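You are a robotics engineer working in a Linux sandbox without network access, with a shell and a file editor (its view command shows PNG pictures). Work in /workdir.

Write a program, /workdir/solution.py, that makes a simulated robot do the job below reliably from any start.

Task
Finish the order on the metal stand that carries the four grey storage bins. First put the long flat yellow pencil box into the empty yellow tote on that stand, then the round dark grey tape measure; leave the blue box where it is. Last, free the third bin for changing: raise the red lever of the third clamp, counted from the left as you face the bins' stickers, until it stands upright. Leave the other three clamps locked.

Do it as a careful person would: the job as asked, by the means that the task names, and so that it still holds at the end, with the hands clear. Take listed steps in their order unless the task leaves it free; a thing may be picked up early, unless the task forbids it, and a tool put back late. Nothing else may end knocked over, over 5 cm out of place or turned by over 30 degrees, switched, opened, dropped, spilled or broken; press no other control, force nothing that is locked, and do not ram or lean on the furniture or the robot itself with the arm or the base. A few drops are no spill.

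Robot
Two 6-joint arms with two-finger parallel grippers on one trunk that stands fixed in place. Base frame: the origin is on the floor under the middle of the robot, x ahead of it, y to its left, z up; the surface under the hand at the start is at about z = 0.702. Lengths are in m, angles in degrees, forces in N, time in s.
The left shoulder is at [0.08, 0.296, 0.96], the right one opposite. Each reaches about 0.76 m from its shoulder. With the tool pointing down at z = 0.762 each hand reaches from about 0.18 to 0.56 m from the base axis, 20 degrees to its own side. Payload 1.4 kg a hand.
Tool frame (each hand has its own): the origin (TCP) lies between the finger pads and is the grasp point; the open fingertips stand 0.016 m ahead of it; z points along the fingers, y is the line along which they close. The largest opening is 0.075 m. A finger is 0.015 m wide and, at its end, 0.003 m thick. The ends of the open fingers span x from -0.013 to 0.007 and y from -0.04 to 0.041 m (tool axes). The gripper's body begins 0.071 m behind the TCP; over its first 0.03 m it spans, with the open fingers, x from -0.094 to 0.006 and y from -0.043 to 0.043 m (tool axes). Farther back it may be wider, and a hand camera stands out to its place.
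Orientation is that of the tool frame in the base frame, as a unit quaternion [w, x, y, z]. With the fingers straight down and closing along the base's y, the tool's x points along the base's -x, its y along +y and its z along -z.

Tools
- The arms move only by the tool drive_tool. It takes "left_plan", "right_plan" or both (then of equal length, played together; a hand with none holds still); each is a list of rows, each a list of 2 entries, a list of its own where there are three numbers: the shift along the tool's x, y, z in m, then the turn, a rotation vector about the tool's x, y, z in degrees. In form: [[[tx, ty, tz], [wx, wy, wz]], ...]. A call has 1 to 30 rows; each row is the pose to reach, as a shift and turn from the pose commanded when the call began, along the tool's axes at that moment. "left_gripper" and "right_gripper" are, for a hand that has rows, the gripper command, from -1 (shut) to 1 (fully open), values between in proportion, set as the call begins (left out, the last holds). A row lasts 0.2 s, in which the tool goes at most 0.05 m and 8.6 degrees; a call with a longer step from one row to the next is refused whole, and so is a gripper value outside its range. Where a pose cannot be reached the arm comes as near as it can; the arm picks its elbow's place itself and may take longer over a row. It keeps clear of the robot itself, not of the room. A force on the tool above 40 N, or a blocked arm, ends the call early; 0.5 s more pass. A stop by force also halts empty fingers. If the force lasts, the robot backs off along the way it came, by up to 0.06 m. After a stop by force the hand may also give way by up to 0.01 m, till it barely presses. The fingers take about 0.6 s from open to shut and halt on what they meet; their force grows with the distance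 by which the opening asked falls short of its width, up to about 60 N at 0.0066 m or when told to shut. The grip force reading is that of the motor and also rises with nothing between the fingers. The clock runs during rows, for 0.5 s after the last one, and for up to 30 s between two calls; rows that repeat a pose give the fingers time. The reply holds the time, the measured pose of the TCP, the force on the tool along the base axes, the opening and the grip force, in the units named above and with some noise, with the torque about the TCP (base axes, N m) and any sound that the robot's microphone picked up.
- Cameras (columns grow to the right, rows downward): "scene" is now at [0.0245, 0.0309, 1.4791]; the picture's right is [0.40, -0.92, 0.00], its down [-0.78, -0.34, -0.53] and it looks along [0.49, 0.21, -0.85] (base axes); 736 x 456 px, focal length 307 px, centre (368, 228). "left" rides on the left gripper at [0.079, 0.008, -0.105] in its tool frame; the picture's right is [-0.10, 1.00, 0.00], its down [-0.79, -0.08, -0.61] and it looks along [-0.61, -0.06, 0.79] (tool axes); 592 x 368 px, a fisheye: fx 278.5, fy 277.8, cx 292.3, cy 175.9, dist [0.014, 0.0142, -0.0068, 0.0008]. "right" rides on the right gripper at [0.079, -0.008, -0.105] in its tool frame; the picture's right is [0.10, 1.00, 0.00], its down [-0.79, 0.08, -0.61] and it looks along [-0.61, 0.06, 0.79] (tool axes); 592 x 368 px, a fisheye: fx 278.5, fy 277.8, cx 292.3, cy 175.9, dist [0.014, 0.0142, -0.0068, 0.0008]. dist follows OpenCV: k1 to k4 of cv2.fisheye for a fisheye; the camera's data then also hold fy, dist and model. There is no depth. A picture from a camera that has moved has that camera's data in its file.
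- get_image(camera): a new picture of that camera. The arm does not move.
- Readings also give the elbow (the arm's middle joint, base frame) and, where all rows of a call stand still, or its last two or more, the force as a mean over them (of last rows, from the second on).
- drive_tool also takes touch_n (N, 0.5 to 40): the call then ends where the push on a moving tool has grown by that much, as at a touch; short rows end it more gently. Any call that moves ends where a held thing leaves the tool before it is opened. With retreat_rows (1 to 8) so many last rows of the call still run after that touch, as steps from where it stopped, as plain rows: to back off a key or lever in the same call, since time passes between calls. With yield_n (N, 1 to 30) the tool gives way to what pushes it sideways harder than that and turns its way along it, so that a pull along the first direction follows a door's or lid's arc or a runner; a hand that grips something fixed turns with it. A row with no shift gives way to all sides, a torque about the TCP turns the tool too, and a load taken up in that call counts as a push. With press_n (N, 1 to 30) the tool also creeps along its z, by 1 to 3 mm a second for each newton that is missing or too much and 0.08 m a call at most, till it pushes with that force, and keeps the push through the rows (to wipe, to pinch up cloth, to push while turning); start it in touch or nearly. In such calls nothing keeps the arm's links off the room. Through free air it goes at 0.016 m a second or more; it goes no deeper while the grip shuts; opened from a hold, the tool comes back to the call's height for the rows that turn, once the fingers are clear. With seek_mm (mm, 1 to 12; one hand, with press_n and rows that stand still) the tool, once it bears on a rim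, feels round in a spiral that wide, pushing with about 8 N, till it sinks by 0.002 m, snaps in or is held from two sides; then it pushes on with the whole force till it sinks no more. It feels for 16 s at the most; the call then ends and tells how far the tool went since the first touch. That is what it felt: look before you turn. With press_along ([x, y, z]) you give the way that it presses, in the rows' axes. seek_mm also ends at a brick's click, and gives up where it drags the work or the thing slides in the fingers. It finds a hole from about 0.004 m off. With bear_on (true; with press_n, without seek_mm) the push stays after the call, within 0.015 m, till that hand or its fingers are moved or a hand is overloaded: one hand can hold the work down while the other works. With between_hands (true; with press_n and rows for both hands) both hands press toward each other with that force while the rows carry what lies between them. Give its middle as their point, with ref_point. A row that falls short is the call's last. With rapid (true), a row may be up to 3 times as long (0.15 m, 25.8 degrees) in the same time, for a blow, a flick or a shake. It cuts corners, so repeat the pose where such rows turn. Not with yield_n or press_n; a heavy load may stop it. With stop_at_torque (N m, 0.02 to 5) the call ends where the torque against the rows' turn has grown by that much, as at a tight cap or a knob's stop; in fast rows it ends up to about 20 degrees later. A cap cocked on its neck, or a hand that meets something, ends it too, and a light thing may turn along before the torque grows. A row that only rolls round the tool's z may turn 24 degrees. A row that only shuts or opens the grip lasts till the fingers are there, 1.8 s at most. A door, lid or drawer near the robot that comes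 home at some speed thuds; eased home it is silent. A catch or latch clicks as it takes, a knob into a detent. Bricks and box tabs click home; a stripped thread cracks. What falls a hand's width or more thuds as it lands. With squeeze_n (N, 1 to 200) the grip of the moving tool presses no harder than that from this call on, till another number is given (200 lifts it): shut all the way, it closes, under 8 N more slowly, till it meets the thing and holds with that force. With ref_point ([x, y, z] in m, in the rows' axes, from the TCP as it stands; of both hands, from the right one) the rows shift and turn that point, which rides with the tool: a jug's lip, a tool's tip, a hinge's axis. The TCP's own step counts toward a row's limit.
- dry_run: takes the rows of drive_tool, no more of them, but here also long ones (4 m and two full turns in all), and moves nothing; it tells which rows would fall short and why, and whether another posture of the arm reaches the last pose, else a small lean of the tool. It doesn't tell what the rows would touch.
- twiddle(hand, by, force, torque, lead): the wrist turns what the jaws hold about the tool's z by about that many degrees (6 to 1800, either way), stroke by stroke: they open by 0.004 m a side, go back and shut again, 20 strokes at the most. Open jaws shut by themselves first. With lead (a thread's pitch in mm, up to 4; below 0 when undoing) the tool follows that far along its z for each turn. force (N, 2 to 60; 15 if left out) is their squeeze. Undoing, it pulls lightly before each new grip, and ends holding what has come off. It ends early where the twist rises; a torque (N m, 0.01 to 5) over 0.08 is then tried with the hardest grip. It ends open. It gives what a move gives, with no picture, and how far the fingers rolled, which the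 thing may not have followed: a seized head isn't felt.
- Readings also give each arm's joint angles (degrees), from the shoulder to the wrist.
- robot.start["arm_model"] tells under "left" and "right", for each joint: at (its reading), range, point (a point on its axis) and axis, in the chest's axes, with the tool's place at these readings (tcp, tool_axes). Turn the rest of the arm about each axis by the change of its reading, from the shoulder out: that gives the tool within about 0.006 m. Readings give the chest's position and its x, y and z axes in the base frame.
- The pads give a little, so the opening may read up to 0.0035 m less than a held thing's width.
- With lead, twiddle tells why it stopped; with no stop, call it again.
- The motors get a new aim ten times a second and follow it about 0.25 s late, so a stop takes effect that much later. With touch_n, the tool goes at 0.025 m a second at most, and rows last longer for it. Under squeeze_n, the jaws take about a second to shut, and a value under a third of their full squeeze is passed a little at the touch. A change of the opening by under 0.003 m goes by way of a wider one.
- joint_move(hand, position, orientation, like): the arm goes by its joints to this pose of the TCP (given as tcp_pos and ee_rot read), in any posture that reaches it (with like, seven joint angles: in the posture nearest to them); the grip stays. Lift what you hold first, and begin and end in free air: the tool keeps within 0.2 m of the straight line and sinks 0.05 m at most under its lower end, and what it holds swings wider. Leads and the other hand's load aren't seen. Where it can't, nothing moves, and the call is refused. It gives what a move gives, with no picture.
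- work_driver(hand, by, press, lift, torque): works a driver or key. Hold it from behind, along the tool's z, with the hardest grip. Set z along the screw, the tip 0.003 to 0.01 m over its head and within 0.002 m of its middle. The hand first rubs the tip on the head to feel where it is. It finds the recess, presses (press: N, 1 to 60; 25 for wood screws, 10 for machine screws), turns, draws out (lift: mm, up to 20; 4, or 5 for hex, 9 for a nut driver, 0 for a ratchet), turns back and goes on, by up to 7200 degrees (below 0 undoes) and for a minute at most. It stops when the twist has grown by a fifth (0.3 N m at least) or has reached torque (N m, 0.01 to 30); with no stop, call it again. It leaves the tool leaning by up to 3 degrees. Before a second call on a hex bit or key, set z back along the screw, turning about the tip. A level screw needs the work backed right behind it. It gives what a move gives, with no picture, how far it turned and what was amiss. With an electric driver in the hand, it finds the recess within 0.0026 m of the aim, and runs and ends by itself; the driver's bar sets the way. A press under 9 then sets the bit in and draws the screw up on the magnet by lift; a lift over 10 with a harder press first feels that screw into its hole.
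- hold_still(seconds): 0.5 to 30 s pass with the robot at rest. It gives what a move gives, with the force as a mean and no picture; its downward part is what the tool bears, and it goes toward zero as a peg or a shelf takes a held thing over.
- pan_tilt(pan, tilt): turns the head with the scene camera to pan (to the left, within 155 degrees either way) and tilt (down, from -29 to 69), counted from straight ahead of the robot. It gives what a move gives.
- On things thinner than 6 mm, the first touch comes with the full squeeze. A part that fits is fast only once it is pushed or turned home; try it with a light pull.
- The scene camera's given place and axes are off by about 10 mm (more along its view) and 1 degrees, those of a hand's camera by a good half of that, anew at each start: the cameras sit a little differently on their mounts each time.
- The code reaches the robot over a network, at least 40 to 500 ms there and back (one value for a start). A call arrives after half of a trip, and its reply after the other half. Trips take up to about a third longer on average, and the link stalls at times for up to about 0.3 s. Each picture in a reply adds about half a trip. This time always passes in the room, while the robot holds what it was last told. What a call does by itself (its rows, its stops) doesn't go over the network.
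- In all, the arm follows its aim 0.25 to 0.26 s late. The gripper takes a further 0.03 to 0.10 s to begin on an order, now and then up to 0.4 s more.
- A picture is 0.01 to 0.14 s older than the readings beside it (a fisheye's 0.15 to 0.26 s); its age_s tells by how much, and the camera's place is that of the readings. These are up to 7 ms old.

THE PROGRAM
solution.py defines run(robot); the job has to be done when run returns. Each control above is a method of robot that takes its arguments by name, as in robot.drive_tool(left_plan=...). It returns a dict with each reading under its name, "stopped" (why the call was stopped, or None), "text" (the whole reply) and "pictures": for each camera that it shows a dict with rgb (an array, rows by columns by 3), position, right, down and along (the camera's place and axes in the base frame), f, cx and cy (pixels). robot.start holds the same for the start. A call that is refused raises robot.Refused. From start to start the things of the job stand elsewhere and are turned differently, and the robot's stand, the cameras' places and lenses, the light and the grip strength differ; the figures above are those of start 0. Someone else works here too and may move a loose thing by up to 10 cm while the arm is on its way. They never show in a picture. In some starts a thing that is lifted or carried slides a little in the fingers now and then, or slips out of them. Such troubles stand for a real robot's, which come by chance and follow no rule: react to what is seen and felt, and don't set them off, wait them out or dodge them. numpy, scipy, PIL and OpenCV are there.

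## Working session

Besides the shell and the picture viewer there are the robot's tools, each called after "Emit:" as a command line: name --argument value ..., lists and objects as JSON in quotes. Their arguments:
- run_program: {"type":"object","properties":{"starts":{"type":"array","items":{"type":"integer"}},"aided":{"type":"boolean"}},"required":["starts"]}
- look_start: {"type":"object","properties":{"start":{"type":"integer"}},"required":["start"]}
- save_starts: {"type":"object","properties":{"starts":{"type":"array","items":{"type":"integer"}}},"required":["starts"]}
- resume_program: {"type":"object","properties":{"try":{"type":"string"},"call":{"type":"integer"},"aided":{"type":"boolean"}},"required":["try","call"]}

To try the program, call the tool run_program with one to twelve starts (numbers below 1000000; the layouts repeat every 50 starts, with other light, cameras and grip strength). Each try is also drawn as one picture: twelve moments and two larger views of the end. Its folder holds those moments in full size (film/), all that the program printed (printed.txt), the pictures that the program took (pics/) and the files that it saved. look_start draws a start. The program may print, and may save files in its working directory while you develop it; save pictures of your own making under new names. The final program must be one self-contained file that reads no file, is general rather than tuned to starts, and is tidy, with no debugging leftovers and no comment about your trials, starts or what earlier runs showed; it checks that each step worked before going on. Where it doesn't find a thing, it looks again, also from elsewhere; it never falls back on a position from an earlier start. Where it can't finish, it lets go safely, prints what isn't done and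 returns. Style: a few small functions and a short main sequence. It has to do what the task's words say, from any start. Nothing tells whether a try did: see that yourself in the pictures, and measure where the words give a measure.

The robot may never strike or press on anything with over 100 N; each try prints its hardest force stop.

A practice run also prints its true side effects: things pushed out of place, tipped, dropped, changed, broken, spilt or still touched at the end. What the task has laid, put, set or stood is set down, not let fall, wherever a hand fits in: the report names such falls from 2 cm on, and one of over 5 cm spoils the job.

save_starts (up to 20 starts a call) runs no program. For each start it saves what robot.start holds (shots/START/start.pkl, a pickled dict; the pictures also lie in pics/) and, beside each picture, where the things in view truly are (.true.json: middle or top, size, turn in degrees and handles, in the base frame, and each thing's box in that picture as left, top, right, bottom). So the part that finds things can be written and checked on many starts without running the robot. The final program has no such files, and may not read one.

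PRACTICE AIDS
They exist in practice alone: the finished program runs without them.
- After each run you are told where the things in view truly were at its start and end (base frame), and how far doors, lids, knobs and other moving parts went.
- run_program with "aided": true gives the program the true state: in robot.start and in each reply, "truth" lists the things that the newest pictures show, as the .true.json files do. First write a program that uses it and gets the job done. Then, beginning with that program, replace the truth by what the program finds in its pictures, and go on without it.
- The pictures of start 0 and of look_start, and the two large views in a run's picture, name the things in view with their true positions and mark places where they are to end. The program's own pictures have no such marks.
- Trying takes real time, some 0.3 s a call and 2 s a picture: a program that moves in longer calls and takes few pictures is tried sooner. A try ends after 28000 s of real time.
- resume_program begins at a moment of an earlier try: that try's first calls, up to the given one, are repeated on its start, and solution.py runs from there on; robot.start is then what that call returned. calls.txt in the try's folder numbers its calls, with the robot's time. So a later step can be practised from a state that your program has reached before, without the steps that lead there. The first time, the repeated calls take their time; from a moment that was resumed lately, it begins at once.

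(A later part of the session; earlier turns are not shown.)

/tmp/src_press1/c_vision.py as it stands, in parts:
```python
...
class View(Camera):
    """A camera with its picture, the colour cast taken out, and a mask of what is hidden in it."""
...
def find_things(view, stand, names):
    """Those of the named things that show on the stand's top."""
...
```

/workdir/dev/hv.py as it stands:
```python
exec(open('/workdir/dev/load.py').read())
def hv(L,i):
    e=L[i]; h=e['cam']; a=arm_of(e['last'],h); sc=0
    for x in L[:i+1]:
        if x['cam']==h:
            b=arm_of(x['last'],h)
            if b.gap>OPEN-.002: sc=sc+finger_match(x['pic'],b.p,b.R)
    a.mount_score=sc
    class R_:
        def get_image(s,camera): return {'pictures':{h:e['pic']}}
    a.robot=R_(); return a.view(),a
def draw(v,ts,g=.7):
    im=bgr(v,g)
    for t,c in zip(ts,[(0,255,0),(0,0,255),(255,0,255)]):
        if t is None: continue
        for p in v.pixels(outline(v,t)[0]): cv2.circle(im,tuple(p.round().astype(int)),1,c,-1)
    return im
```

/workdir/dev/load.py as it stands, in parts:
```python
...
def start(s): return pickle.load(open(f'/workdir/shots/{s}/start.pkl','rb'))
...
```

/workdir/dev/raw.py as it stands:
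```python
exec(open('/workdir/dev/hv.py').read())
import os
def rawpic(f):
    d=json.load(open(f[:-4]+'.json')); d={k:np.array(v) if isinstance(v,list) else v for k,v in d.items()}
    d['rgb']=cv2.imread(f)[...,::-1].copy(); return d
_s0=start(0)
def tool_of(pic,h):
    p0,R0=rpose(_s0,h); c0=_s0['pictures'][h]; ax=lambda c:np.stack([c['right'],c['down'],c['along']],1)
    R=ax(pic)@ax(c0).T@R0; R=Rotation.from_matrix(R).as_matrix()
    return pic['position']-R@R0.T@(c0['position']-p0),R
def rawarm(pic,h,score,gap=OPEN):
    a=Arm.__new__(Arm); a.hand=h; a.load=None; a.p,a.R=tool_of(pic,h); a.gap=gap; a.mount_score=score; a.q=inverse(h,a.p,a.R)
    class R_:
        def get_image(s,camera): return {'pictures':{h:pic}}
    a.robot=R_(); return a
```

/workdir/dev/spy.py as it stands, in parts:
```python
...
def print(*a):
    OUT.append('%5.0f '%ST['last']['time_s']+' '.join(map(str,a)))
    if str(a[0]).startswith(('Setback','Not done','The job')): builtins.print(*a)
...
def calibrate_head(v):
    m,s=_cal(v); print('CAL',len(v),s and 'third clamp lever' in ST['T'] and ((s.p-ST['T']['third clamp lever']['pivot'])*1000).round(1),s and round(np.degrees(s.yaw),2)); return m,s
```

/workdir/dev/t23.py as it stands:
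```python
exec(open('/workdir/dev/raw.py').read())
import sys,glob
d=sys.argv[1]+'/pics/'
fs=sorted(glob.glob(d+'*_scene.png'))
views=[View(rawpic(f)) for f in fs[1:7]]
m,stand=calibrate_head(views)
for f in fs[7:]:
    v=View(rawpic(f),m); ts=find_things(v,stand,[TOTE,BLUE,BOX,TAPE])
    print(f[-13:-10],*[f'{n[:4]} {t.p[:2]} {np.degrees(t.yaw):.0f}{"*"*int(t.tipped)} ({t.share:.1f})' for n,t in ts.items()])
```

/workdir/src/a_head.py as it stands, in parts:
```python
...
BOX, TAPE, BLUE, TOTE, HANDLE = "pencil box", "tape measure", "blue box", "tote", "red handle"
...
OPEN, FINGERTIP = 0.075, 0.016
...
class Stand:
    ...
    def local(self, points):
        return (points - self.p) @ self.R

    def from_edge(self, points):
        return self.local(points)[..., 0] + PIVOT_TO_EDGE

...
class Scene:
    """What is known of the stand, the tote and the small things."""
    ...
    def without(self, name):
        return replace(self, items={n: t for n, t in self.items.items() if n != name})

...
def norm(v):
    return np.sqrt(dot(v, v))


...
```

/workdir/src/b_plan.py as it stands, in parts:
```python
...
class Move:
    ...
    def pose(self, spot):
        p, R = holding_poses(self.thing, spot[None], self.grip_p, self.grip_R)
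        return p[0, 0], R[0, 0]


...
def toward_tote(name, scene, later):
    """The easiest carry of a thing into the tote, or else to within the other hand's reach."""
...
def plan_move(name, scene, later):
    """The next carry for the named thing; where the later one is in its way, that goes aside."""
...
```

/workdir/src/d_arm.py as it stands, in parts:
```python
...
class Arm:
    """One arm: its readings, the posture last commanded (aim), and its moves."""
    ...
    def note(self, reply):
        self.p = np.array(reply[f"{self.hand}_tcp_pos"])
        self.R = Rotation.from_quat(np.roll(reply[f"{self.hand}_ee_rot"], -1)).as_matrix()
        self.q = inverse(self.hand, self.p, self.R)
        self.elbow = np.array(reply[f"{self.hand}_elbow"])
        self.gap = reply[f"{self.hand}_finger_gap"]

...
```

Emit:
run_program --starts '[283,288,265,294,280,286,274,285,254,266]'

```text
start 283: the program ran to its end; ended at 204 s after 122 calls; force stops 0; side effects: none; picture: runs/057_start283/film.png
truly, at the start (base frame, m): pencil box middle [0.455, -0.167, 0.714], turned -47.0 degrees; spare tote middle [0.488, 0.163, 0.822], turned 96.0 degrees; tape measure middle [0.493, -0.03, 0.735], turned 34.0 degrees; third clamp lever middle [0.64, -0.022, 0.743], turned to -0.0 degrees (shut 0.0, open 100.0); stationery box middle [0.545, -0.32, 0.724], turned -90.0 degrees; fourth clamp lever middle [0.64, -0.506, 0.743], turned to -0.0 degrees (shut 0.0, open 100.0)
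truly, at the end (base frame, m): pencil box middle [0.505, 0.177, 0.718], turned -7.0 degrees; spare tote middle [0.489, 0.162, 0.822], turned 96.0 degrees; tape measure middle [0.417, 0.106, 0.739], turned -142.0 degrees; third clamp lever middle [0.723, -0.022, 0.787], turned to 99.3 degrees (shut 0.0, open 100.0)
truly, parts that move: third clamp lever turns from 0 (shut) to 100 (open) degrees: -0 at the start, -0 to 99.3 on the way, 99.3 at the end; fourth clamp lever turns from 0 (shut) to 100 (open) degrees: -0 at the start, -0 to -0 on the way, -0 at the end; second clamp lever turns from 0 (shut) to 100 (open) degrees: -0 at the start, -0 to -0 on the way, -0 at the end; second clamp plunger slides from -1 (shut) to 24 (open) mm: 0.4 at the start, 0.4 to 0.4 on the way, 0.4 at the end; second clamp tip slides from 0 (shut) to 5 (open) mm: 2 at the start, 2 to 2 on the way, 2 at the end; third clamp plunger slides from -1 (shut) to 24 (open) mm: 0.4 at the start, 0.4 to 21.8 on the way, 21.8 at the end; third clamp tip slides from 0 (shut) to 5 (open) mm: 2 at the start, -0 to 2 on the way, -0 at the end; fourth clamp plunger slides from -1 (shut) to 24 (open) mm: 0.4 at the start, 0.4 to 0.4 on the way, 0.4 at the end
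The job is done.

start 288: the program ran to its end; ended at 475 s after 297 calls; force stops 0; side effects: none; picture: runs/057_start288/film.png
truly, at the start (base frame, m): pencil box middle [0.573, -0.133, 0.714], turned 93.0 degrees; spare tote middle [0.52, 0.254, 0.822], turned -90.0 degrees; tape measure middle [0.529, 0.065, 0.735], turned -63.0 degrees; third clamp lever middle [0.64, -0.072, 0.743], turned to -0.0 degrees (shut 0.0, open 100.0); stationery box middle [0.47, -0.276, 0.724], turned -90.0 degrees; fourth clamp lever middle [0.64, -0.556, 0.743], turned to -0.0 degrees (shut 0.0, open 100.0); third clamp plunger middle [0.747, -0.072, 0.73], slid to 0.0004 (shut -0.001, open 0.024)
truly, at the end (base frame, m): pencil box middle [0.533, 0.233, 0.718], turned 13.0 degrees; spare tote middle [0.52, 0.254, 0.822], turned -90.0 degrees; tape measure middle [0.436, 0.286, 0.739], turned -19.0 degrees; third clamp lever middle [0.723, -0.072, 0.788], turned to 99.1 degrees (shut 0.0, open 100.0)
truly, parts that move: third clamp lever turns from 0 (shut) to 100 (open) degrees: -0 at the start, -0 to 99.1 on the way, 99.1 at the end; fourth clamp lever turns from 0 (shut) to 100 (open) degrees: -0 at the start, -0 to -0 on the way, -0 at the end; third clamp plunger slides from -1 (shut) to 24 (open) mm: 0.4 at the start, 0.4 to 21.7 on the way, 21.7 at the end; third clamp tip slides from 0 (shut) to 5 (open) mm: 2 at the start, -0 to 2 on the way, -0 at the end; fourth clamp plunger slides from -1 (shut) to 24 (open) mm: 0.4 at the start, 0.4 to 0.4 on the way, 0.4 at the end; fourth clamp tip slides from 0 (shut) to 5 (open) mm: 2 at the start, 2 to 2 on the way, 2 at the end
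Setback: the tape measure slipped out of the fingers
The job is done.

start 265: the program ran to its end; ended at 326 s after 225 calls; force stops 0; side effects: none; picture: runs/057_start265/film.png
truly, at the start (base frame, m): pencil box middle [0.443, -0.25, 0.714], turned -110.0 degrees; spare tote middle [0.514, 0.226, 0.822], turned -107.0 degrees; tape measure middle [0.503, -0.08, 0.735], turned -171.0 degrees; third clamp lever middle [0.64, -0.072, 0.743], turned to -0.0 degrees (shut 0.0, open 100.0); stationery box middle [0.555, -0.37, 0.724], turned -90.0 degrees; fourth clamp lever middle [0.64, -0.556, 0.743], turned to -0.0 degrees (shut 0.0, open 100.0); third clamp plunger middle [0.747, -0.072, 0.73], slid to 0.0004 (shut -0.001, open 0.024)
truly, at the end (base frame, m): pencil box middle [0.527, 0.202, 0.718], turned 179.0 degrees; spare tote middle [0.514, 0.226, 0.822], turned -107.0 degrees; tape measure middle [0.451, 0.276, 0.739], turned 149.0 degrees; third clamp lever middle [0.723, -0.072, 0.787], turned to 99.3 degrees (shut 0.0, open 100.0)
truly, parts that move: third clamp lever turns from 0 (shut) to 100 (open) degrees: -0 at the start, -0 to 99.3 on the way, 99.3 at the end; fourth clamp lever turns from 0 (shut) to 100 (open) degrees: -0 at the start, -0 to -0 on the way, -0 at the end; third clamp plunger slides from -1 (shut) to 24 (open) mm: 0.4 at the start, 0.4 to 21.8 on the way, 21.8 at the end; third clamp tip slides from 0 (shut) to 5 (open) mm: 2 at the start, -0 to 2 on the way, -0 at the end; fourth clamp plunger slides from -1 (shut) to 24 (open) mm: 0.4 at the start, 0.4 to 0.4 on the way, 0.4 at the end
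Setback: the pencil box slipped out of the fingers
The job is done.

start 294: the program ran to its end; ended at 209 s after 134 calls; force stops 0; side effects: none; picture: runs/057_start294/film.png
truly, at the start (base frame, m): pencil box middle [0.349, -0.465, 0.714], turned 109.0 degrees; spare tote middle [0.556, -0.099, 0.822], turned -23.0 degrees; tape measure middle [0.3, -0.245, 0.735], turned 76.0 degrees; third clamp lever middle [0.436, -0.468, 0.743], turned to -0.0 degrees (shut 0.0, open 100.0); stationery box middle [0.167, -0.498, 0.724], turned -135.0 degrees; third clamp plunger middle [0.512, -0.544, 0.73], slid to 0.0004 (shut -0.001, open 0.024); third clamp tip middle [0.544, -0.575, 0.73], slid to 0.002 (shut 0.0, open 0.005)
truly, at the end (base frame, m): spare tote middle [0.556, -0.099, 0.822], turned -23.0 degrees; tape measure middle [0.563, -0.169, 0.739], turned -65.0 degrees; third clamp lever middle [0.495, -0.527, 0.788], turned to 99.1 degrees (shut 0.0, open 100.0); fourth clamp lever middle [0.095, -0.81, 0.743], turned to -0.0 degrees (shut 0.0, open 100.0); stationery box middle [0.167, -0.498, 0.724], turned -135.0 degrees
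truly, parts that move: third clamp lever turns from 0 (shut) to 100 (open) degrees: -0 at the start, -0 to 99.1 on the way, 99.1 at the end; third clamp plunger slides from -1 (shut) to 24 (open) mm: 0.4 at the start, 0.4 to 21.7 on the way, 21.7 at the end; third clamp tip slides from 0 (shut) to 5 (open) mm: 2 at the start, -0 to 2.1 on the way, -0 at the end; fourth clamp lever turns from 0 (shut) to 100 (open) degrees: -0 at the start, -0 to -0 on the way, -0 at the end; fourth clamp plunger slides from -1 (shut) to 24 (open) mm: 0.4 at the start, 0.4 to 0.4 on the way, 0.4 at the end
The job is done.

start 280: the program ran to its end; ended at 321 s after 176 calls; force stops 0; side effects: none; picture: runs/057_start280/film.png
truly, at the start (base frame, m): pencil box middle [0.544, -0.195, 0.714], turned 163.0 degrees; spare tote middle [0.609, 0.27, 0.822], turned 161.0 degrees; tape measure middle [0.5, -0.084, 0.735], turned 12.0 degrees; third clamp lever middle [0.69, -0.022, 0.743], turned to -0.0 degrees (shut 0.0, open 100.0); stationery box middle [0.479, -0.32, 0.724], turned -90.0 degrees; fourth clamp lever middle [0.69, -0.506, 0.743], turned to -0.0 degrees (shut 0.0, open 100.0)
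truly, at the end (base frame, m): pencil box middle [0.612, 0.297, 0.718], turned -80.0 degrees; spare tote middle [0.609, 0.27, 0.822], turned 161.0 degrees; tape measure middle [0.553, 0.195, 0.739], turned -109.0 degrees; third clamp lever middle [0.773, -0.022, 0.788], turned to 99.1 degrees (shut 0.0, open 100.0)
truly, parts that move: third clamp lever turns from 0 (shut) to 100 (open) degrees: -0 at the start, -0 to 99.1 on the way, 99.1 at the end; fourth clamp lever turns from 0 (shut) to 100 (open) degrees: -0 at the start, -0 to -0 on the way, -0 at the end; third clamp plunger slides from -1 (shut) to 24 (open) mm: 0.4 at the start, 0.4 to 21.7 on the way, 21.7 at the end; third clamp tip slides from 0 (shut) to 5 (open) mm: 2 at the start, -0 to 2 on the way, -0 at the end; fourth clamp plunger slides from -1 (shut) to 24 (open) mm: 0.4 at the start, 0.4 to 0.4 on the way, 0.4 at the end; fourth clamp tip slides from 0 (shut) to 5 (open) mm: 2 at the start, 2 to 2 on the way, 2 at the end
Setback: the tape measure does not lie as it was seen
Setback: the lever does not give way
The job is done.

start 286: the program ran to its end; ended at 291 s after 195 calls; force stops 0; side effects: none; picture: runs/057_start286/film.png
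truly, at the start (base frame, m): pencil box middle [0.538, -0.145, 0.714], turned 170.0 degrees; spare tote middle [0.56, 0.177, 0.822], turned 81.0 degrees; tape measure middle [0.488, -0.026, 0.735], turned -108.0 degrees; third clamp lever middle [0.69, -0.022, 0.743], turned to -0.0 degrees (shut 0.0, open 100.0); stationery box middle [0.52, -0.274, 0.724], turned -90.0 degrees; second clamp lever middle [0.69, 0.454, 0.743], turned to -0.0 degrees (shut 0.0, open 100.0)
truly, at the end (base frame, m): pencil box middle [0.578, 0.179, 0.718], turned -177.0 degrees; spare tote middle [0.56, 0.177, 0.822], turned 81.0 degrees; tape measure middle [0.468, 0.247, 0.739], turned -58.0 degrees; third clamp lever middle [0.773, -0.022, 0.787], turned to 99.2 degrees (shut 0.0, open 100.0)
truly, parts that move: third clamp lever turns from 0 (shut) to 100 (open) degrees: -0 at the start, -0 to 99.2 on the way, 99.2 at the end; second clamp lever turns from 0 (shut) to 100 (open) degrees: -0 at the start, -0 to -0 on the way, -0 at the end; third clamp plunger slides from -1 (shut) to 24 (open) mm: 0.4 at the start, 0.4 to 21.7 on the way, 21.7 at the end; third clamp tip slides from 0 (shut) to 5 (open) mm: 2 at the start, -0 to 2.1 on the way, -0 at the end; fourth clamp lever turns from 0 (shut) to 100 (open) degrees: -0 at the start, -0 to -0 on the way, -0 at the end; fourth clamp plunger slides from -1 (shut) to 24 (open) mm: 0.4 at the start, 0.4 to 0.4 on the way, 0.4 at the end; second clamp plunger slides from -1 (shut) to 24 (open) mm: 0.4 at the start, 0.4 to 0.4 on the way, 0.4 at the end; second clamp tip slides from 0 (shut) to 5 (open) mm: 2 at the start, 2 to 2 on the way, 2 at the end
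Setback: stopped in row 25 (right hand): the arm was blocked (hand on something outside); the commanded pose is now the measured one
The job is done.

start 274: the program ran to its end; ended at 213 s after 116 calls; force stops 0; side effects: none; picture: runs/057_start274/film.png
truly, at the start (base frame, m): pencil box middle [0.478, -0.353, 0.714], turned -8.0 degrees; spare tote middle [0.507, 0.064, 0.822], turned -20.0 degrees; tape measure middle [0.54, -0.22, 0.735], turned 152.0 degrees; stationery box middle [0.52, -0.468, 0.724], turned -90.0 degrees; fourth clamp lever middle [0.69, -0.556, 0.743], turned to -0.0 degrees (shut 0.0, open 100.0); second clamp lever middle [0.69, 0.404, 0.743], turned to -0.0 degrees (shut 0.0, open 100.0)
truly, at the end (base frame, m): pencil box middle [0.524, 0.068, 0.718], turned 85.0 degrees; spare tote middle [0.507, 0.064, 0.822], turned -20.0 degrees; third clamp lever middle [0.773, -0.072, 0.787], turned to 99.2 degrees (shut 0.0, open 100.0)
truly, parts that move: fourth clamp lever turns from 0 (shut) to 100 (open) degrees: -0 at the start, -0 to -0 on the way, -0 at the end; second clamp lever turns from 0 (shut) to 100 (open) degrees: -0 at the start, -0 to -0 on the way, -0 at the end; fourth clamp plunger slides from -1 (shut) to 24 (open) mm: 0.4 at the start, 0.4 to 0.4 on the way, 0.4 at the end; fourth clamp tip slides from 0 (shut) to 5 (open) mm: 2 at the start, 2 to 2 on the way, 2 at the end; third clamp lever turns from 0 (shut) to 100 (open) degrees: -0 at the start, -0 to 99.2 on the way, 99.2 at the end; third clamp plunger slides from -1 (shut) to 24 (open) mm: 0.4 at the start, 0.4 to 21.7 on the way, 21.7 at the end; third clamp tip slides from 0 (shut) to 5 (open) mm: 2 at the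 start, -0 to 2.1 on the way, -0 at the end; second clamp plunger slides from -1 (shut) to 24 (open) mm: 0.4 at the start, 0.4 to 0.4 on the way, 0.4 at the end
The job is done.

start 285: the program ran to its end; ended at 2399 s after 895 calls; force stops 1, the hardest at 40 N; side effects: tape measure on the floor; picture: runs/057_start285/film.png
truly, at the start (base frame, m): pencil box middle [0.599, -0.062, 0.714], turned 179.0 degrees; spare tote middle [0.617, 0.15, 0.822], turned 96.0 degrees; tape measure middle [0.488, -0.138, 0.735], turned 167.0 degrees; third clamp lever middle [0.69, -0.022, 0.743], turned to -0.0 degrees (shut 0.0, open 100.0); stationery box middle [0.52, -0.267, 0.724], turned -90.0 degrees; fourth clamp lever middle [0.69, -0.506, 0.743], turned to -0.0 degrees (shut 0.0, open 100.0)
truly, at the end (base frame, m): pencil box middle [0.632, 0.17, 0.718], turned 169.0 degrees; spare tote middle [0.617, 0.15, 0.822], turned 96.0 degrees; third clamp lever middle [0.69, -0.022, 0.743], turned to -0.0 degrees (shut 0.0, open 100.0)
truly, parts that move: third clamp lever turns from 0 (shut) to 100 (open) degrees: -0 at the start, -0 to -0 on the way, -0 at the end; fourth clamp lever turns from 0 (shut) to 100 (open) degrees: -0 at the start, -0 to -0 on the way, -0 at the end; third clamp plunger slides from -1 (shut) to 24 (open) mm: 0.4 at the start, 0.4 to 0.4 on the way, 0.4 at the end; third clamp tip slides from 0 (shut) to 5 (open) mm: 2 at the start, 2 to 2 on the way, 2 at the end; fourth clamp plunger slides from -1 (shut) to 24 (open) mm: 0.4 at the start, 0.4 to 0.4 on the way, 0.4 at the end; second clamp lever turns from 0 (shut) to 100 (open) degrees: -0 at the start, -0 to -0 on the way, -0 at the end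; second clamp plunger slides from -1 (shut) to 24 (open) mm: 0.4 at the start, 0.4 to 0.4 on the way, 0.4 at the end; second clamp tip slides from 0 (shut) to 5 (open) mm: 2 at the start, 2 to 2 on the way, 2 at the end
Setback: the tape measure slipped out of the fingers
Setback: stopped in row 1 (right hand): the force on the tool passed its limit at 40 N (the readings are from after the stop); the commanded pose is now the measured one
Setback: the pencil box slipped out of the fingers
Setback: the pencil box slipped out of the fingers
Setback: neither hand gets at the tape measure
Setback: the tape measure is nowhere to be seen
Setback: the tape measure does not lie as it was seen
Setback: the tape measure is nowhere to be seen
Setback: the tape measure is nowhere to be seen
Setback: the tape measure is nowhere to be seen
Setback: the tape measure does not lie as it was seen
Setback: the tape measure is nowhere to be seen
Setback: neither hand gets at the tape measure
Setback: the tape measure is nowhere to be seen
Setback: the tape measure is nowhere to be seen
Setback: the tape measure is nowhere to be seen
Setback: neither hand gets at the tape measure
Setback: the tape measure is nowhere to be seen
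Setback: the tape measure is nowhere to be seen
Setback: the tape measure is nowhere to be seen
Setback: the tape measure is nowhere to be seen
Setback: the tape measure does not lie as it was seen
Setback: the tape measure is nowhere to be seen
Setback: the tape measure is nowhere to be seen
Not done: put the tape measure into the tote; raise the third clamp's lever

start 254: the program ran to its end; ended at 220 s after 127 calls; force stops 0; side effects: none; picture: runs/057_start254/film.png
truly, at the start (base frame, m): pencil box middle [0.529, -0.245, 0.714], turned -174.0 degrees; spare tote middle [0.523, 0.088, 0.822], turned 85.0 degrees; tape measure middle [0.484, -0.12, 0.735], turned -159.0 degrees; third clamp lever middle [0.69, -0.072, 0.743], turned to -0.0 degrees (shut 0.0, open 100.0); stationery box middle [0.52, -0.418, 0.724], turned -90.0 degrees; second clamp lever middle [0.69, 0.404, 0.743], turned to -0.0 degrees (shut 0.0, open 100.0); fourth clamp lever middle [0.69, -0.556, 0.743], turned to -0.0 degrees (shut 0.0, open 100.0); second clamp plunger middle [0.797, 0.404, 0.73], slid to 0.0004 (shut -0.001, open 0.024)
truly, at the end (base frame, m): pencil box middle [0.492, 0.092, 0.718], turned -156.0 degrees; spare tote middle [0.523, 0.088, 0.822], turned 85.0 degrees; tape measure middle [0.431, 0.149, 0.739], turned -50.0 degrees; third clamp lever middle [0.773, -0.072, 0.788], turned to 99.1 degrees (shut 0.0, open 100.0)
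truly, parts that move: third clamp lever turns from 0 (shut) to 100 (open) degrees: -0 at the start, -0 to 99.1 on the way, 99.1 at the end; second clamp lever turns from 0 (shut) to 100 (open) degrees: -0 at the start, -0 to -0 on the way, -0 at the end; fourth clamp lever turns from 0 (shut) to 100 (open) degrees: -0 at the start, -0 to -0 on the way, -0 at the end; second clamp plunger slides from -1 (shut) to 24 (open) mm: 0.4 at the start, 0.4 to 0.4 on the way, 0.4 at the end; third clamp plunger slides from -1 (shut) to 24 (open) mm: 0.4 at the start, 0.4 to 21.7 on the way, 21.7 at the end; third clamp tip slides from 0 (shut) to 5 (open) mm: 2 at the start, -0 to 2 on the way, -0 at the end; fourth clamp plunger slides from -1 (shut) to 24 (open) mm: 0.4 at the start, 0.4 to 0.4 on the way, 0.4 at the end; fourth clamp tip slides from 0 (shut) to 5 (open) mm: 2 at the start, 2 to 2 on the way, 2 at the end
The job is done.

start 266: the program ran to its end; ended at 332 s after 222 calls; force stops 0; side effects: none; picture: runs/057_start266/film.png
truly, at the start (base frame, m): pencil box middle [0.631, -0.158, 0.714], turned -80.0 degrees; spare tote middle [0.627, 0.17, 0.822], turned -175.0 degrees; tape measure middle [0.499, -0.264, 0.735], turned 125.0 degrees; third clamp lever middle [0.69, -0.022, 0.743], turned to -0.0 degrees (shut 0.0, open 100.0); stationery box middle [0.52, -0.395, 0.724], turned -90.0 degrees; fourth clamp lever middle [0.69, -0.506, 0.743], turned to -0.0 degrees (shut 0.0, open 100.0); second clamp lever middle [0.69, 0.454, 0.743], turned to -0.0 degrees (shut 0.0, open 100.0)
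truly, at the end (base frame, m): pencil box middle [0.618, 0.202, 0.718], turned -53.0 degrees; spare tote middle [0.627, 0.17, 0.822], turned -175.0 degrees; tape measure middle [0.606, 0.121, 0.739], turned 112.0 degrees; third clamp lever middle [0.773, -0.022, 0.787], turned to 99.3 degrees (shut 0.0, open 100.0)
truly, parts that move: third clamp lever turns from 0 (shut) to 100 (open) degrees: -0 at the start, -0 to 99.3 on the way, 99.3 at the end; fourth clamp lever turns from 0 (shut) to 100 (open) degrees: -0 at the start, -0 to -0 on the way, -0 at the end; second clamp lever turns from 0 (shut) to 100 (open) degrees: -0 at the start, -0 to -0 on the way, -0 at the end; third clamp tip slides from 0 (shut) to 5 (open) mm: 2 at the start, -0 to 2 on the way, -0 at the end; fourth clamp plunger slides from -1 (shut) to 24 (open) mm: 0.4 at the start, 0.4 to 0.4 on the way, 0.4 at the end; fourth clamp tip slides from 0 (shut) to 5 (open) mm: 2 at the start, 2 to 2 on the way, 2 at the end; third clamp plunger slides from -1 (shut) to 24 (open) mm: 0.4 at the start, 0.4 to 21.8 on the way, 21.8 at the end
Setback: the pencil box slipped out of the fingers
The job is done.
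```

```bash
cd /workdir && cp solution.py dev/solution_057.py; sed -i 's/for f in fs\[7:\]:/for f in fs[7:int(sys.argv[2]) if len(sys.argv)>2 else None]:/' dev/t23.py; python dev/t23.py runs/057_start285 42; awk 'NR<260{printf "%s:%d:%s ", $1,$2,substr($4,1,1)}' runs/057_start285/calls.txt; echo; ls runs/057_start285/pics/*.png | xargs -n1 basename | cut -c1-5 | head -90| tr '\n' ' '
```

```text
020 tote [0.614 0.148] 96 (0.7) blue [ 0.52  -0.268] -90 (0.8) penc [ 0.599 -0.064] -2 (0.9) tape [ 0.486 -0.138] -12 (0.9)
046 tote [0.614 0.148] 96 (0.7) blue [ 0.519 -0.269] 89 (0.5) penc [ 0.599 -0.064] -2 (0.9) tape [ 0.565 -0.194] -22 (0.6)
055 tote [0.615 0.148] 96 (0.7) blue [ 0.52  -0.268] -90 (0.8) penc [ 0.599 -0.064] -2 (0.9)
057 tote [0.614 0.148] -84 (0.6) blue [ 0.52  -0.269] -90 (0.8) penc [ 0.599 -0.064] -2 (0.9)
113 tote [0.615 0.148] 96 (0.7) blue [ 0.52  -0.269] -90 (0.8) penc [ 0.599 -0.064] -1 (0.9)
115 tote [0.614 0.148] -84 (0.6) blue [ 0.52  -0.269] -90 (0.8) penc [ 0.599 -0.064] -2 (0.9)
161 tote [0.614 0.148] -84 (0.7) blue [ 0.52  -0.268] -90 (0.8) penc [ 0.591 -0.066] -0 (0.9)
163 tote [0.614 0.148] -84 (0.6) blue [ 0.52  -0.269] 89 (0.8) penc [ 0.591 -0.066] -0 (0.9) tape [ 0.602 -0.017] 0 (0.4)
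208 tote [0.615 0.148] -84 (0.7) blue [ 0.52  -0.268] -90 (0.8) penc [ 0.58  -0.066] -1 (0.9)
210 tote [0.615 0.148] -84 (0.6) blue [ 0.52  -0.269] -90 (0.8) penc [ 0.58  -0.066] -1 (0.9)
249 tote [0.614 0.148] 96 (0.7) blue [ 0.52  -0.268] 90 (0.8) penc [ 0.577 -0.126] -5 (0.7)
251 tote [0.614 0.148] -84 (0.6) blue [ 0.52  -0.269] -90 (0.8) penc [ 0.576 -0.126] -5 (0.8)
290 tote [0.614 0.148] -84 (0.7) penc [ 0.526 -0.115] -0* (0.5) tape [ 0.679 -0.121] 81 (0.4)
306 tote [0.615 0.148] 96 (0.7) blue [ 0.52  -0.268] -90 (0.8) penc [ 0.501 -0.129] -44 (0.7)
308 tote [0.615 0.148] -84 (0.6) blue [ 0.52  -0.269] -90 (0.8) penc [ 0.5   -0.129] -43 (0.8)
347 tote [0.619 0.149] -84 (0.5) blue [ 0.52  -0.269] -90 (0.8)
350 tote [0.614 0.148] -84 (0.6) blue [ 0.52  -0.268] -90 (0.8)
365 tote [0.615 0.148] 96 (0.7) blue [ 0.52  -0.268] 90 (0.8)
367 tote [0.615 0.148] 96 (0.7) blue [ 0.52  -0.268] -90 (0.8)
369 tote [0.615 0.148] -84 (0.6) blue [ 0.52  -0.269] 90 (0.8)
392 tote [0.615 0.148] 96 (0.7) blue [ 0.521 -0.269] 90 (0.8)
394 tote [0.615 0.148] 96 (0.7) blue [ 0.52  -0.269] 90 (0.8)
396 tote [0.614 0.148] -84 (0.6) blue [ 0.52  -0.269] -90 (0.8)
419 tote [0.614 0.148] 96 (0.7) blue [ 0.521 -0.269] -90 (0.8)
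421 tote [0.614 0.148] 96 (0.7) blue [ 0.52  -0.269] -90 (0.8)
423 tote [0.615 0.148] -84 (0.6) blue [ 0.52  -0.269] -90 (0.8)
446 tote [0.615 0.148] -84 (0.7) blue [ 0.521 -0.269] -90 (0.8)
448 tote [0.614 0.148] 96 (0.7) blue [ 0.52  -0.268] -90 (0.8)
450 tote [0.614 0.148] -84 (0.6) blue [ 0.52  -0.269] -90 (0.8)
487 tote [0.614 0.148] 96 (0.7) blue [ 0.52  -0.268] -90 (0.8)
489 tote [0.615 0.148] 96 (0.7) blue [ 0.52  -0.268] -90 (0.8)
491 tote [0.614 0.148] -84 (0.6) blue [ 0.52  -0.269] -90 (0.8)
514 tote [0.615 0.148] -84 (0.7) blue [ 0.52  -0.268] -90 (0.8)
516 tote [0.615 0.148] -84 (0.7) blue [ 0.52  -0.268] -90 (0.8)
518 tote [0.615 0.148] -84 (0.6) blue [ 0.52  -0.269] -90 (0.8)
1:5:d 2:5:j 3:10:d 4:10:j 5:13:p 6:13:g 7:15:p 8:15:g 9:16:p 10:17:g 11:18:p 12:18:g 13:20:p 14:20:g 15:22:p 16:22:g 17:25:p 18:25:g 19:31:d 20:36:d 21:36:g 22:39:d 23:40:d 24:40:g 25:41:d 26:42:d 27:43:d 28:44:d 29:45:d 30:47:d 31:47:d 32:48:d 33:50:d 34:51:d 35:52:d 36:54:d 37:56:d 38:57:p 39:57:g 40:60:d 41:62:d 42:64:d 43:68:d 44:69:j 45:70:p 46:70:g 47:72:p 48:72:g 49:78:d 50:78:g 51:83:d 52:84:j 53:95:d 54:96:g 55:101:d 56:102:j 57:108:d 58:108:g 59:115:d 60:116:j 61:123:d 62:123:g 63:130:d 64:131:j 65:136:d 66:136:g 67:140:d 68:141:j 69:145:d 70:151:d 71:152:g 72:154:d 73:155:d 74:156:d 75:157:d 76:157:g 77:158:d 78:159:d 79:160:d 80:161:d 81:162:d 82:163:d 83:164:d 84:165:d 85:166:d 86:167:d 87:169:d 88:176:d 89:177:j 90:178:p 91:178:g 92:181:p 93:181:g 94:189:d 95:189:g 96:196:d 97:197:j 98:209:d 99:209:g 100:215:d 101:216:j 102:223:d 103:223:g 104:230:d 105:231:j 106:237:d 107:237:g 108:244:d 109:244:j 110:250:d 111:250:g 112:254:d 113:255:j 114:259:d 115:265:d 116:265:g 117:268:d 118:268:g 119:269:d 120:270:d 121:271:d 122:272:d 123:273:d 124:274:d 125:276:d 126:278:d 127:280:d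 128:281:d 129:288:d 130:289:j 131:290:p 132:290:g 133:293:p 134:293:g 135:300:d 136:300:g 137:308:d 138:308:j 139:320:d 140:320:g 141:326:d 142:327:j 143:334:d 144:334:g 145:341:d 146:342:j 147:348:d 148:348:g 149:355:d 150:356:j 151:361:d 152:361:g 153:365:d 154:366:j 155:373:d 156:379:d 157:379:g 158:381:d 159:382:d 160:382:g 161:384:d 162:384:d 163:385:d 164:386:d 165:387:d 166:388:d 167:390:d 168:392:d 169:393:d 170:395:d 171:401:d 172:402:j 173:404:p 174:404:g 175:406:p 176:406:g 177:412:d 178:412:g 179:417:d 180:418:j 181:430:d 182:430:g 183:436:d 184:437:j 185:444:d 186:445:g 187:451:d 188:452:j 189:459:d 190:459:g 191:466:d 192:467:j 193:473:d 194:473:g 195:477:d 196:478:j 197:484:d 198:491:d 199:491:g 200:494:d 201:495:d 202:496:d 203:497:d 204:498:d 205:501:d 206:502:d 207:504:d 208:510:d 209:511:j 210:513:p 211:513:g 212:515:p 213:515:g 214:521:d 215:521:g 216:526:d 217:527:j 218:539:d 219:539:g 220:546:d 221:547:j 222:554:d 223:554:g 224:561:d 225:561:j 226:569:d 227:569:g 228:576:d 229:577:j 230:582:d 231:582:g 232:586:d 233:587:j 234:592:d 235:598:d 236:598:g 237:600:d 238:601:g 239:602:d 240:603:d 241:604:d 242:604:d 243:605:d 244:607:d 245:608:d 246:610:d 247:612:d 248:613:p 249:613:g 250:616:d 251:617:d 252:618:d 253:619:d 254:620:d 255:621:d 256:622:d 257:623:d 258:623:d 259:624:d 
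000_l 000_r 000_s 008_s 010_s 012_s 014_s 016_s 018_s 020_s 025_r 028_r 046_s 055_s 057_s 060_l 066_l 072_l 078_r 083_r 090_r 095_r 113_s 115_s 117_l 123_l 128_l 133_r 138_r 144_r 146_r 161_s 163_s 165_l 170_l 175_l 180_r 184_r 190_r 193_r 208_s 210_s 212_l 217_l 221_l 226_r 230_r 236_r 249_s 251_s 253_l 257_l 262_l 266_r 271_r 276_r 278_r 290_s 302_r 306_s 308_s 310_l 314_l 319_l 323_r 327_r 334_l 336_l 347_s 350_s 361_l 365_s 367_s 369_s 371_l 375_l 379_l 384_r 388_r 392_s 394_s 396_s 398_l 402_l 406_l 411_r 415_r 419_s 421_s 423_s 
```

```bash
cd /workdir && python - <<'EOF'
import cv2,numpy as np,glob
d='runs/057_start285/pics/'
ims=[]
for n in ['020','025','028','046','055','060']:
    f=glob.glob(d+n+'_*.png')[0]; im=cv2.imread(f)
    if 'scene' in f: im=im[120:340,230:582]
    im=cv2.resize(im,(560,350),interpolation=cv2.INTER_CUBIC); cv2.putText(im,n,(4,14),0,.5,(0,255,255)); ims.append(im)
cv2.imwrite('/tmp/a.png',np.vstack([np.hstack(ims[i:i+2]) for i in (0,2,4)]))
EOF
```

```text
(no output)
```

View /tmp/a.png

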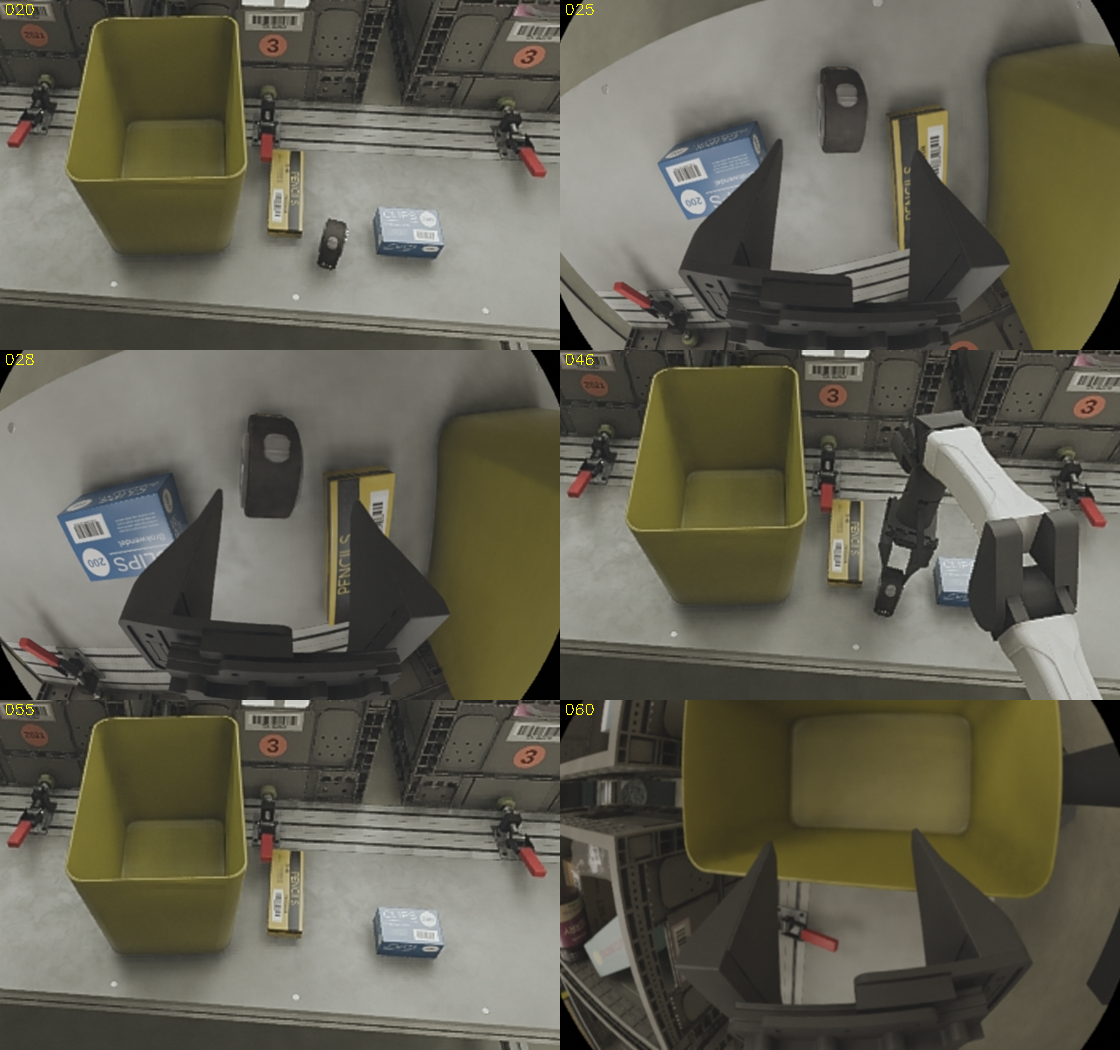

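```bash
cd /workdir && cat > dev/t25.py <<'EOF'
exec(open('/workdir/dev/raw.py').read())
d='runs/057_start285/pics/'
fs=sorted(glob.glob(d+'*_scene.png'))
m,stand=calibrate_head([View(rawpic(f)) for f in fs[1:7]])
ts=find_things(View(rawpic(fs[7]),m),stand,[TOTE,BLUE,BOX,TAPE]); sc=Scene(stand,ts.pop(TOTE),ts)
print(toward_tote(BOX,sc,TAPE).cost,toward_tote(BOX,sc.without(TAPE),TAPE).cost)
mv=plan_move(BOX,sc,TAPE); print(mv.thing.name,mv.origin,mv.goal,mv.cost,stand.from_edge(mv.goal[:3]),stand.from_edge(mv.origin[:3]),mv.pose(mv.origin))
EOF
python dev/t25.py; grep -c "slipped" runs/*/printed.txt | grep -v ":0" | wc -l; grep -h slipped runs/*/printed.txt | sort | uniq -c; sed -n 40,80p dev/stress.py
```

```text
20.313595841388278 9.712768945189188
tape measure [ 0.486 -0.138  0.702 -0.214  0.157  0.51 ] [ 0.44  -0.372  0.702  1.395  0.     0.239] 1.9525459863258496 0.06999999999999995 0.11543912432904824 (array([ 0.486, -0.139,  0.74 ]), array([[-0.974,  0.21 , -0.086],
       [ 0.192,  0.965,  0.178],
       [ 0.12 ,  0.156, -0.98 ]]))
37
     31 Setback: the pencil box slipped out of the fingers
     23 Setback: the tape measure slipped out of the fingers
                a=Arm.__new__(Arm); a.gap=2*t.half[1]; a.load=replace(sc.items.pop(t.name),p=-m.grip_p[0]@m.grip_R[0],R=m.grip_R[0].T)
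                q=reach(h,p+.06*Z,R); p,R=m.pose(m.goal)
                for z in [CRUISE,p[2]+.06][not sc.in_tote(m.goal):]: q=go(h,q,reach(h,np.r_[p[:2],z],R),a.balls(),'carry%.1f'%z+t.name[0])
                sc.items[t.name]=replace(t,p=m.goal[:3]+t.half[2]*Z,R=turn('Z',m.goal[3]))
                go(h,reach(h,p+.07*Z,R),rest[h],hand_balls(release_gap(t)),'back')
        st={h:plan_stroke(h,sc) for h in SIDE}; h=min(st,key=lambda h:st[h][1]); log.append('L%s%.0f'%(h[0],st[h][1]))
        if st[h][0] is None: raise Setback('lever')
        go(h,rest[h],climb(h,st[h][0][0],TOP+.12)[-1],hand_balls(0),'lev')
        go(h,shifted(h,st[h][0][-1],sc.stand.R@(-.05,.02*sc.stand.side_of(h),.01)),rest[h],hand_balls(0),'levback')
        return k,'ok',log,worst,edge
    except Setback as e: return k,str(e),log,worst,edge
if __name__=='__main__':
    R=Pool(2).map(sim,range(int(sys.argv[1]),int(sys.argv[2])),1)
    print(sum(r[1]=='ok' for r in R),'ok of',sum(r[1]!='skip' for r in R))
    for k,res,log,w,e in R:
        if res!='skip': print(k,res,*log,*w,'edge',*e)
```

```bash
cd /workdir && cat > solution.py <<'EOF'
def run(robot):
    print(robot.start['text'][:900])
    for i in range(5):
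        for c in('scene','right'):
            r=robot.get_image(camera=c)
            print([(t['centre'],t['yaw'],t['tilt']) for t in r['truth'] if 'tape' in t['name']])
EOF
```

```text
(no output)
```

Emit:
resume_program --try "057_start285" --call 40 --aided true

```text
start 285: the program ran to its end; ended at 63 s after 10 calls; force stops 0; side effects: tape measure on the floor; picture: runs/058_start285/film.png
truly, at the start (base frame, m): pencil box middle [0.599, -0.062, 0.714], turned 179.0 degrees; spare tote middle [0.617, 0.15, 0.822], turned 96.0 degrees; tape measure middle [0.488, -0.138, 0.735], turned 167.0 degrees; third clamp lever middle [0.69, -0.022, 0.743], turned to -0.0 degrees (shut 0.0, open 100.0); stationery box middle [0.52, -0.267, 0.724], turned -90.0 degrees; fourth clamp lever middle [0.69, -0.506, 0.743], turned to -0.0 degrees (shut 0.0, open 100.0)
truly, at the end (base frame, m): pencil box middle [0.599, -0.062, 0.714], turned 179.0 degrees; spare tote middle [0.617, 0.15, 0.822], turned 96.0 degrees; tape measure middle [0.246, -0.256, 0.016], turned 130.0 degrees; third clamp lever middle [0.69, -0.022, 0.743], turned to -0.0 degrees (shut 0.0, open 100.0); stationery box middle [0.52, -0.267, 0.724], turned -90.0 degrees; fourth clamp lever middle [0.69, -0.506, 0.743], turned to -0.0 degrees (shut 0.0, open 100.0); fourth clamp plunger middle [0.797, -0.506, 0.73], slid to 0.0004 (shut -0.001, open 0.024); third clamp plunger middle [0.797, -0.022, 0.73], slid to 0.0004 (shut -0.001, open 0.024)
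truly, parts that move: third clamp lever turns from 0 (shut) to 100 (open) degrees: -0 at the start, -0 to -0 on the way, -0 at the end; fourth clamp lever turns from 0 (shut) to 100 (open) degrees: -0 at the start, -0 to -0 on the way, -0 at the end; third clamp plunger slides from -1 (shut) to 24 (open) mm: 0.4 at the start, 0.4 to 0.4 on the way, 0.4 at the end; third clamp tip slides from 0 (shut) to 5 (open) mm: 2 at the start, 2 to 2 on the way, 2 at the end; fourth clamp plunger slides from -1 (shut) to 24 (open) mm: 0.4 at the start, 0.4 to 0.4 on the way, 0.4 at the end
time_s: 60.9
left_tcp_pos: [0.1798, 0.6265, 1.0468]
left_ee_rot: [0.176, -0.557, 0.802, 0.125]
left_ft_force: [1.3, 0.5, 1.0]
left_moment: [0.01, 0.02, -0.01]
left_finger_gap: 0.0751
left_grip_force: 0.0
left_joint angles: [-69.7, 4.7, 0.0, 85.4, 65.1, 90.2, -0.2]
left_elbow: [0.0756, 0.339, 1.2243]
right_tcp_pos: [0.4518, -0.2859, 0.838]
right_ee_rot: [-0.043, -0.374, 0.926, 0.031]
right_ft_force: [-9.6, -0.3, 0.1]
right_moment: [-0.08, -0.11, -0.03]
right_finger_gap: 0.0035
right_grip_force: 0.0
right_joint angles: [5.3, 45.3, 0.0, 74.8, 65.6, 88.0, -38.8]
right_elbow: [0.2651, -0.2817, 1.1456]
right joints allow a turn about the tool's z of: [160.0, -80.0]
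chest position: [-0.0002, -0.0002, 0.9598]
chest axes: [[1.0, 0.0, 0.0], [0.0, 1.0, 0.0], [0.0, 0.0, 1.0]]
head pan, tilt: [4.8, 52.0]
stopped in row 11 (right hand): the held thing left the tool; the commanded pose is now the measu
[([0.252, -0.183, 0.084], 161.0, 34)]
[([0.274, -0.241, 0.039], 152.0, 56)]
[([0.246, -0.256, 0.017], 130.0, 89)]
[([0.246, -0.256, 0.016], 130.0, 90)]
[([0.246, -0.256, 0.016], 130.0, 90)]
[([0.246, -0.256, 0.016], 130.0, 90)]
[([0.246, -0.256, 0.016], 130.0, 90)]
[([0.246, -0.256, 0.016], 130.0, 90)]
[([0.246, -0.256, 0.016], 130.0, 90)]
[([0.246, -0.256, 0.016], 130.0, 90)]
```

```bash
cd /workdir && nproc && cat > dev/t26.py <<'EOF'
import os; os.environ['OMP_NUM_THREADS']='1'; os.environ['OPENBLAS_NUM_THREADS']='1'
exec(open('/workdir/dev/raw.py').read())
from multiprocessing import Pool
def one(r):
    fs=sorted(glob.glob(r+'/pics/*_scene.png'))
    try: m,stand=calibrate_head([View(rawpic(f)) for f in fs[1:7]])
    except Exception: return r+' x'
    if not stand: return r+' nostand'
    calls=[l.split()[3] for l in open(r+'/calls.txt')]
    kinds=[calls[i-2]=='joint_move' for i in range(len(calls)) if calls[i]=='get_image' and calls[i-1]=='pan_tilt']
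    out=r[5:]; last=None
    for i,f in enumerate(fs[1:]):
        if i==6 or i>6 and i<len(kinds) and kinds[i]:
            t=find_things(View(rawpic(f),m),stand,[TOTE,BLUE,TAPE]).get(TAPE)
            if t and t.share>.55 and (last is None or norm(t.p-last.p)>.004):
                last=t; l=stand.local(t.p); out+=' | %.0f,%.0f %.0f%s'%(100*stand.from_edge(t.p),100*l[1],np.degrees(t.yaw-stand.yaw),'*'*int(t.tipped))
    return out
rs=[f[:-12] for f in sorted(glob.glob('runs/*/printed.txt')) if 'tape measure slipped' in open(f).read()]
for o in Pool(2).map(one,rs,1): print(o[:200])
EOF
python dev/t26.py
```

```text
2
016_start21 | 11,-3 -71 | 10,-4 -68 | 7,-19 82 | 5,-19 82 | 4,-20 84 | 7,-4 19
017_start28 | 23,-4 51 | 7,-4 18 | 6,-5 27 | 6,-6 29
017_start29 | 23,-16 71 | 23,-12 54 | 17,-4 15
018_start31 | 23,-9 28 | 20,-11 11 | 9,-11 25
025_start84 | 6,1 -24 | 7,-36 77 | 9,-28 92*
032_start45 | 8,-0 -81 | 8,2 -82
037_start46 | 4,9 -9 | 24,15 -30* | 19,5 38* | 19,6 33*
040_start200 | 10,0 -21 | 7,-12 -98 | 7,-6 -46
041_start247 | 15,-13 78 | 16,-13 2* | 15,-13 77 | 15,-13 65 | 9,-7 16 | 10,-4 15
042_start215 | 18,-1 8 | 15,-0 18 | 15,0 18 | 15,-0 17 | 15,0 17 | 17,-3 -142* | 15,-0 -160* | 9,-2 -158*
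042_start219 | 25,4 -47 | 23,3 -6* | 15,8 86* | 8,6 -34* | 7,5 -35* | 7,-2 19* | 7,-2 17*
043_start220 | 6,8 41
043_start225 | 12,-5 -63 | 7,3 17 | 9,1 24
043_start226 | 9,-3 -63 | 8,-3 -59 | 7,-34 83 | 8,9 40
057_start285 | 12,-12 -12
057_start288 | 21,14 -62 | 21,8 -48 | 11,4 38
```

```bash
cd /workdir && for s in 280 286; do tail -42 runs/057_start$s/calls.txt | awk '{printf "%s:%.1f:%s ", $1,$2,substr($4,1,1)}'; echo; done
```

```text
135:234.8:p 136:235.1:g 137:238.1:d 138:239.8:d 139:240.8:d 140:241.9:d 141:243.0:d 142:244.0:d 143:245.0:d 144:246.0:d 145:247.2:d 146:249.1:d 147:249.5:g 148:256.5:d 149:257.5:j 150:258.8:p 151:259.1:g 152:260.7:p 153:260.9:g 154:262.7:p 155:263.0:g 156:264.6:p 157:264.9:g 158:269.6:d 159:276.6:d 160:276.9:g 161:279.9:d 162:280.9:d 163:283.8:d 164:289.6:d 165:294.0:d 166:298.0:d 167:299.2:j 168:300.4:p 169:300.8:g 170:302.4:p 171:302.8:g 172:305.1:d 173:312.1:d 174:312.4:g 175:319.7:d 176:320.7:j 
154:217.8:d 155:219.5:d 156:220.3:d 157:221.1:d 158:221.9:d 159:222.7:d 160:223.5:d 161:224.3:d 162:225.3:d 163:227.3:d 164:227.3:g 165:233.0:d 166:233.8:j 167:234.9:p 168:235.0:g 169:236.3:p 170:236.4:g 171:237.7:p 172:237.8:g 173:239.1:p 174:239.2:g 175:242.2:d 176:249.0:d 177:249.2:g 178:251.6:d 179:252.4:d 180:253.2:d 181:254.0:d 182:256.6:d 183:262.7:d 184:267.2:d 185:271.0:d 186:271.8:j 187:272.9:p 188:273.0:g 189:274.3:p 190:274.4:g 191:276.4:d 192:283.2:d 193:283.2:g 194:290.3:d 195:291.1:j 
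```

```bash
cd /workdir && cat src/[a-e]_*.py > solution.py && cat >> solution.py <<'EOF'

def run(robot):
    a=Arm.__new__(Arm); a.hand='right'; a.note(robot.start)
    print('tip',((a.p+FINGERTIP*a.R[:,2]-(.77,-.02,.73))*1000).round(),np.degrees(a.q).round(),robot.start['right_ft_force'],robot.start['text'].split('head pan')[1][:900])
    for c in('scene','right'):
        r=robot.get_image(camera=c)
    print([t['now'] for t in r['truth'] if 'third clamp lever' in t['name']])
EOF
cp solution.py /tmp/peek.py
```

```text
(no output)
```

Emit:
resume_program --try "057_start280" --call 163 --aided true

```text
start 280: the program ran to its end; ended at 285 s after 2 calls; force stops 0; side effects: clamp is still touched; picture: runs/059_start280/film.png
truly, at the start (base frame, m): pencil box middle [0.544, -0.195, 0.714], turned 163.0 degrees; spare tote middle [0.609, 0.27, 0.822], turned 161.0 degrees; tape measure middle [0.5, -0.084, 0.735], turned 12.0 degrees; third clamp lever middle [0.69, -0.022, 0.743], turned to -0.0 degrees (shut 0.0, open 100.0); stationery box middle [0.479, -0.32, 0.724], turned -90.0 degrees; fourth clamp lever middle [0.69, -0.506, 0.743], turned to -0.0 degrees (shut 0.0, open 100.0)
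truly, at the end (base frame, m): pencil box middle [0.612, 0.297, 0.718], turned -80.0 degrees; spare tote middle [0.609, 0.27, 0.822], turned 161.0 degrees; tape measure middle [0.553, 0.195, 0.739], turned -109.0 degrees; third clamp lever middle [0.69, -0.022, 0.743], turned to -0.0 degrees (shut 0.0, open 100.0); third clamp plunger middle [0.797, -0.022, 0.73], slid to 0.0004 (shut -0.001, open 0.024); third clamp tip middle [0.841, -0.022, 0.73], slid to 0.002 (shut 0.0, open 0.005); stationery box middle [0.479, -0.32, 0.724], turned -90.0 degrees; cotton pad box middle [0.985, 0.038, 0.81], turned -88.0 degrees; tissue box middle [0.995, -0.107, 0.808], turned -97.0 degrees
truly, parts that move: third clamp lever turns from 0 (shut) to 100 (open) degrees: -0 at the start, -0 to -0 on the way, -0 at the end; fourth clamp lever turns from 0 (shut) to 100 (open) degrees: -0 at the start, -0 to -0 on the way, -0 at the end; third clamp plunger slides from -1 (shut) to 24 (open) mm: 0.4 at the start, 0.4 to 0.4 on the way, 0.4 at the end; third clamp tip slides from 0 (shut) to 5 (open) mm: 2 at the start, 2 to 2 on the way, 2 at the end; fourth clamp plunger slides from -1 (shut) to 24 (open) mm: 0.4 at the start, 0.4 to 0.4 on the way, 0.4 at the end; fourth clamp tip slides from 0 (shut) to 5 (open) mm: 2 at the start, 2 to 2 on the way, 2 at the end
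tip [-108.    6.    3.] [ 32.  76.  78. -45. -11. -71.] [2.2, 1.5, -2.0] , tilt: [5.0, 52.1]
[-0.0]
```

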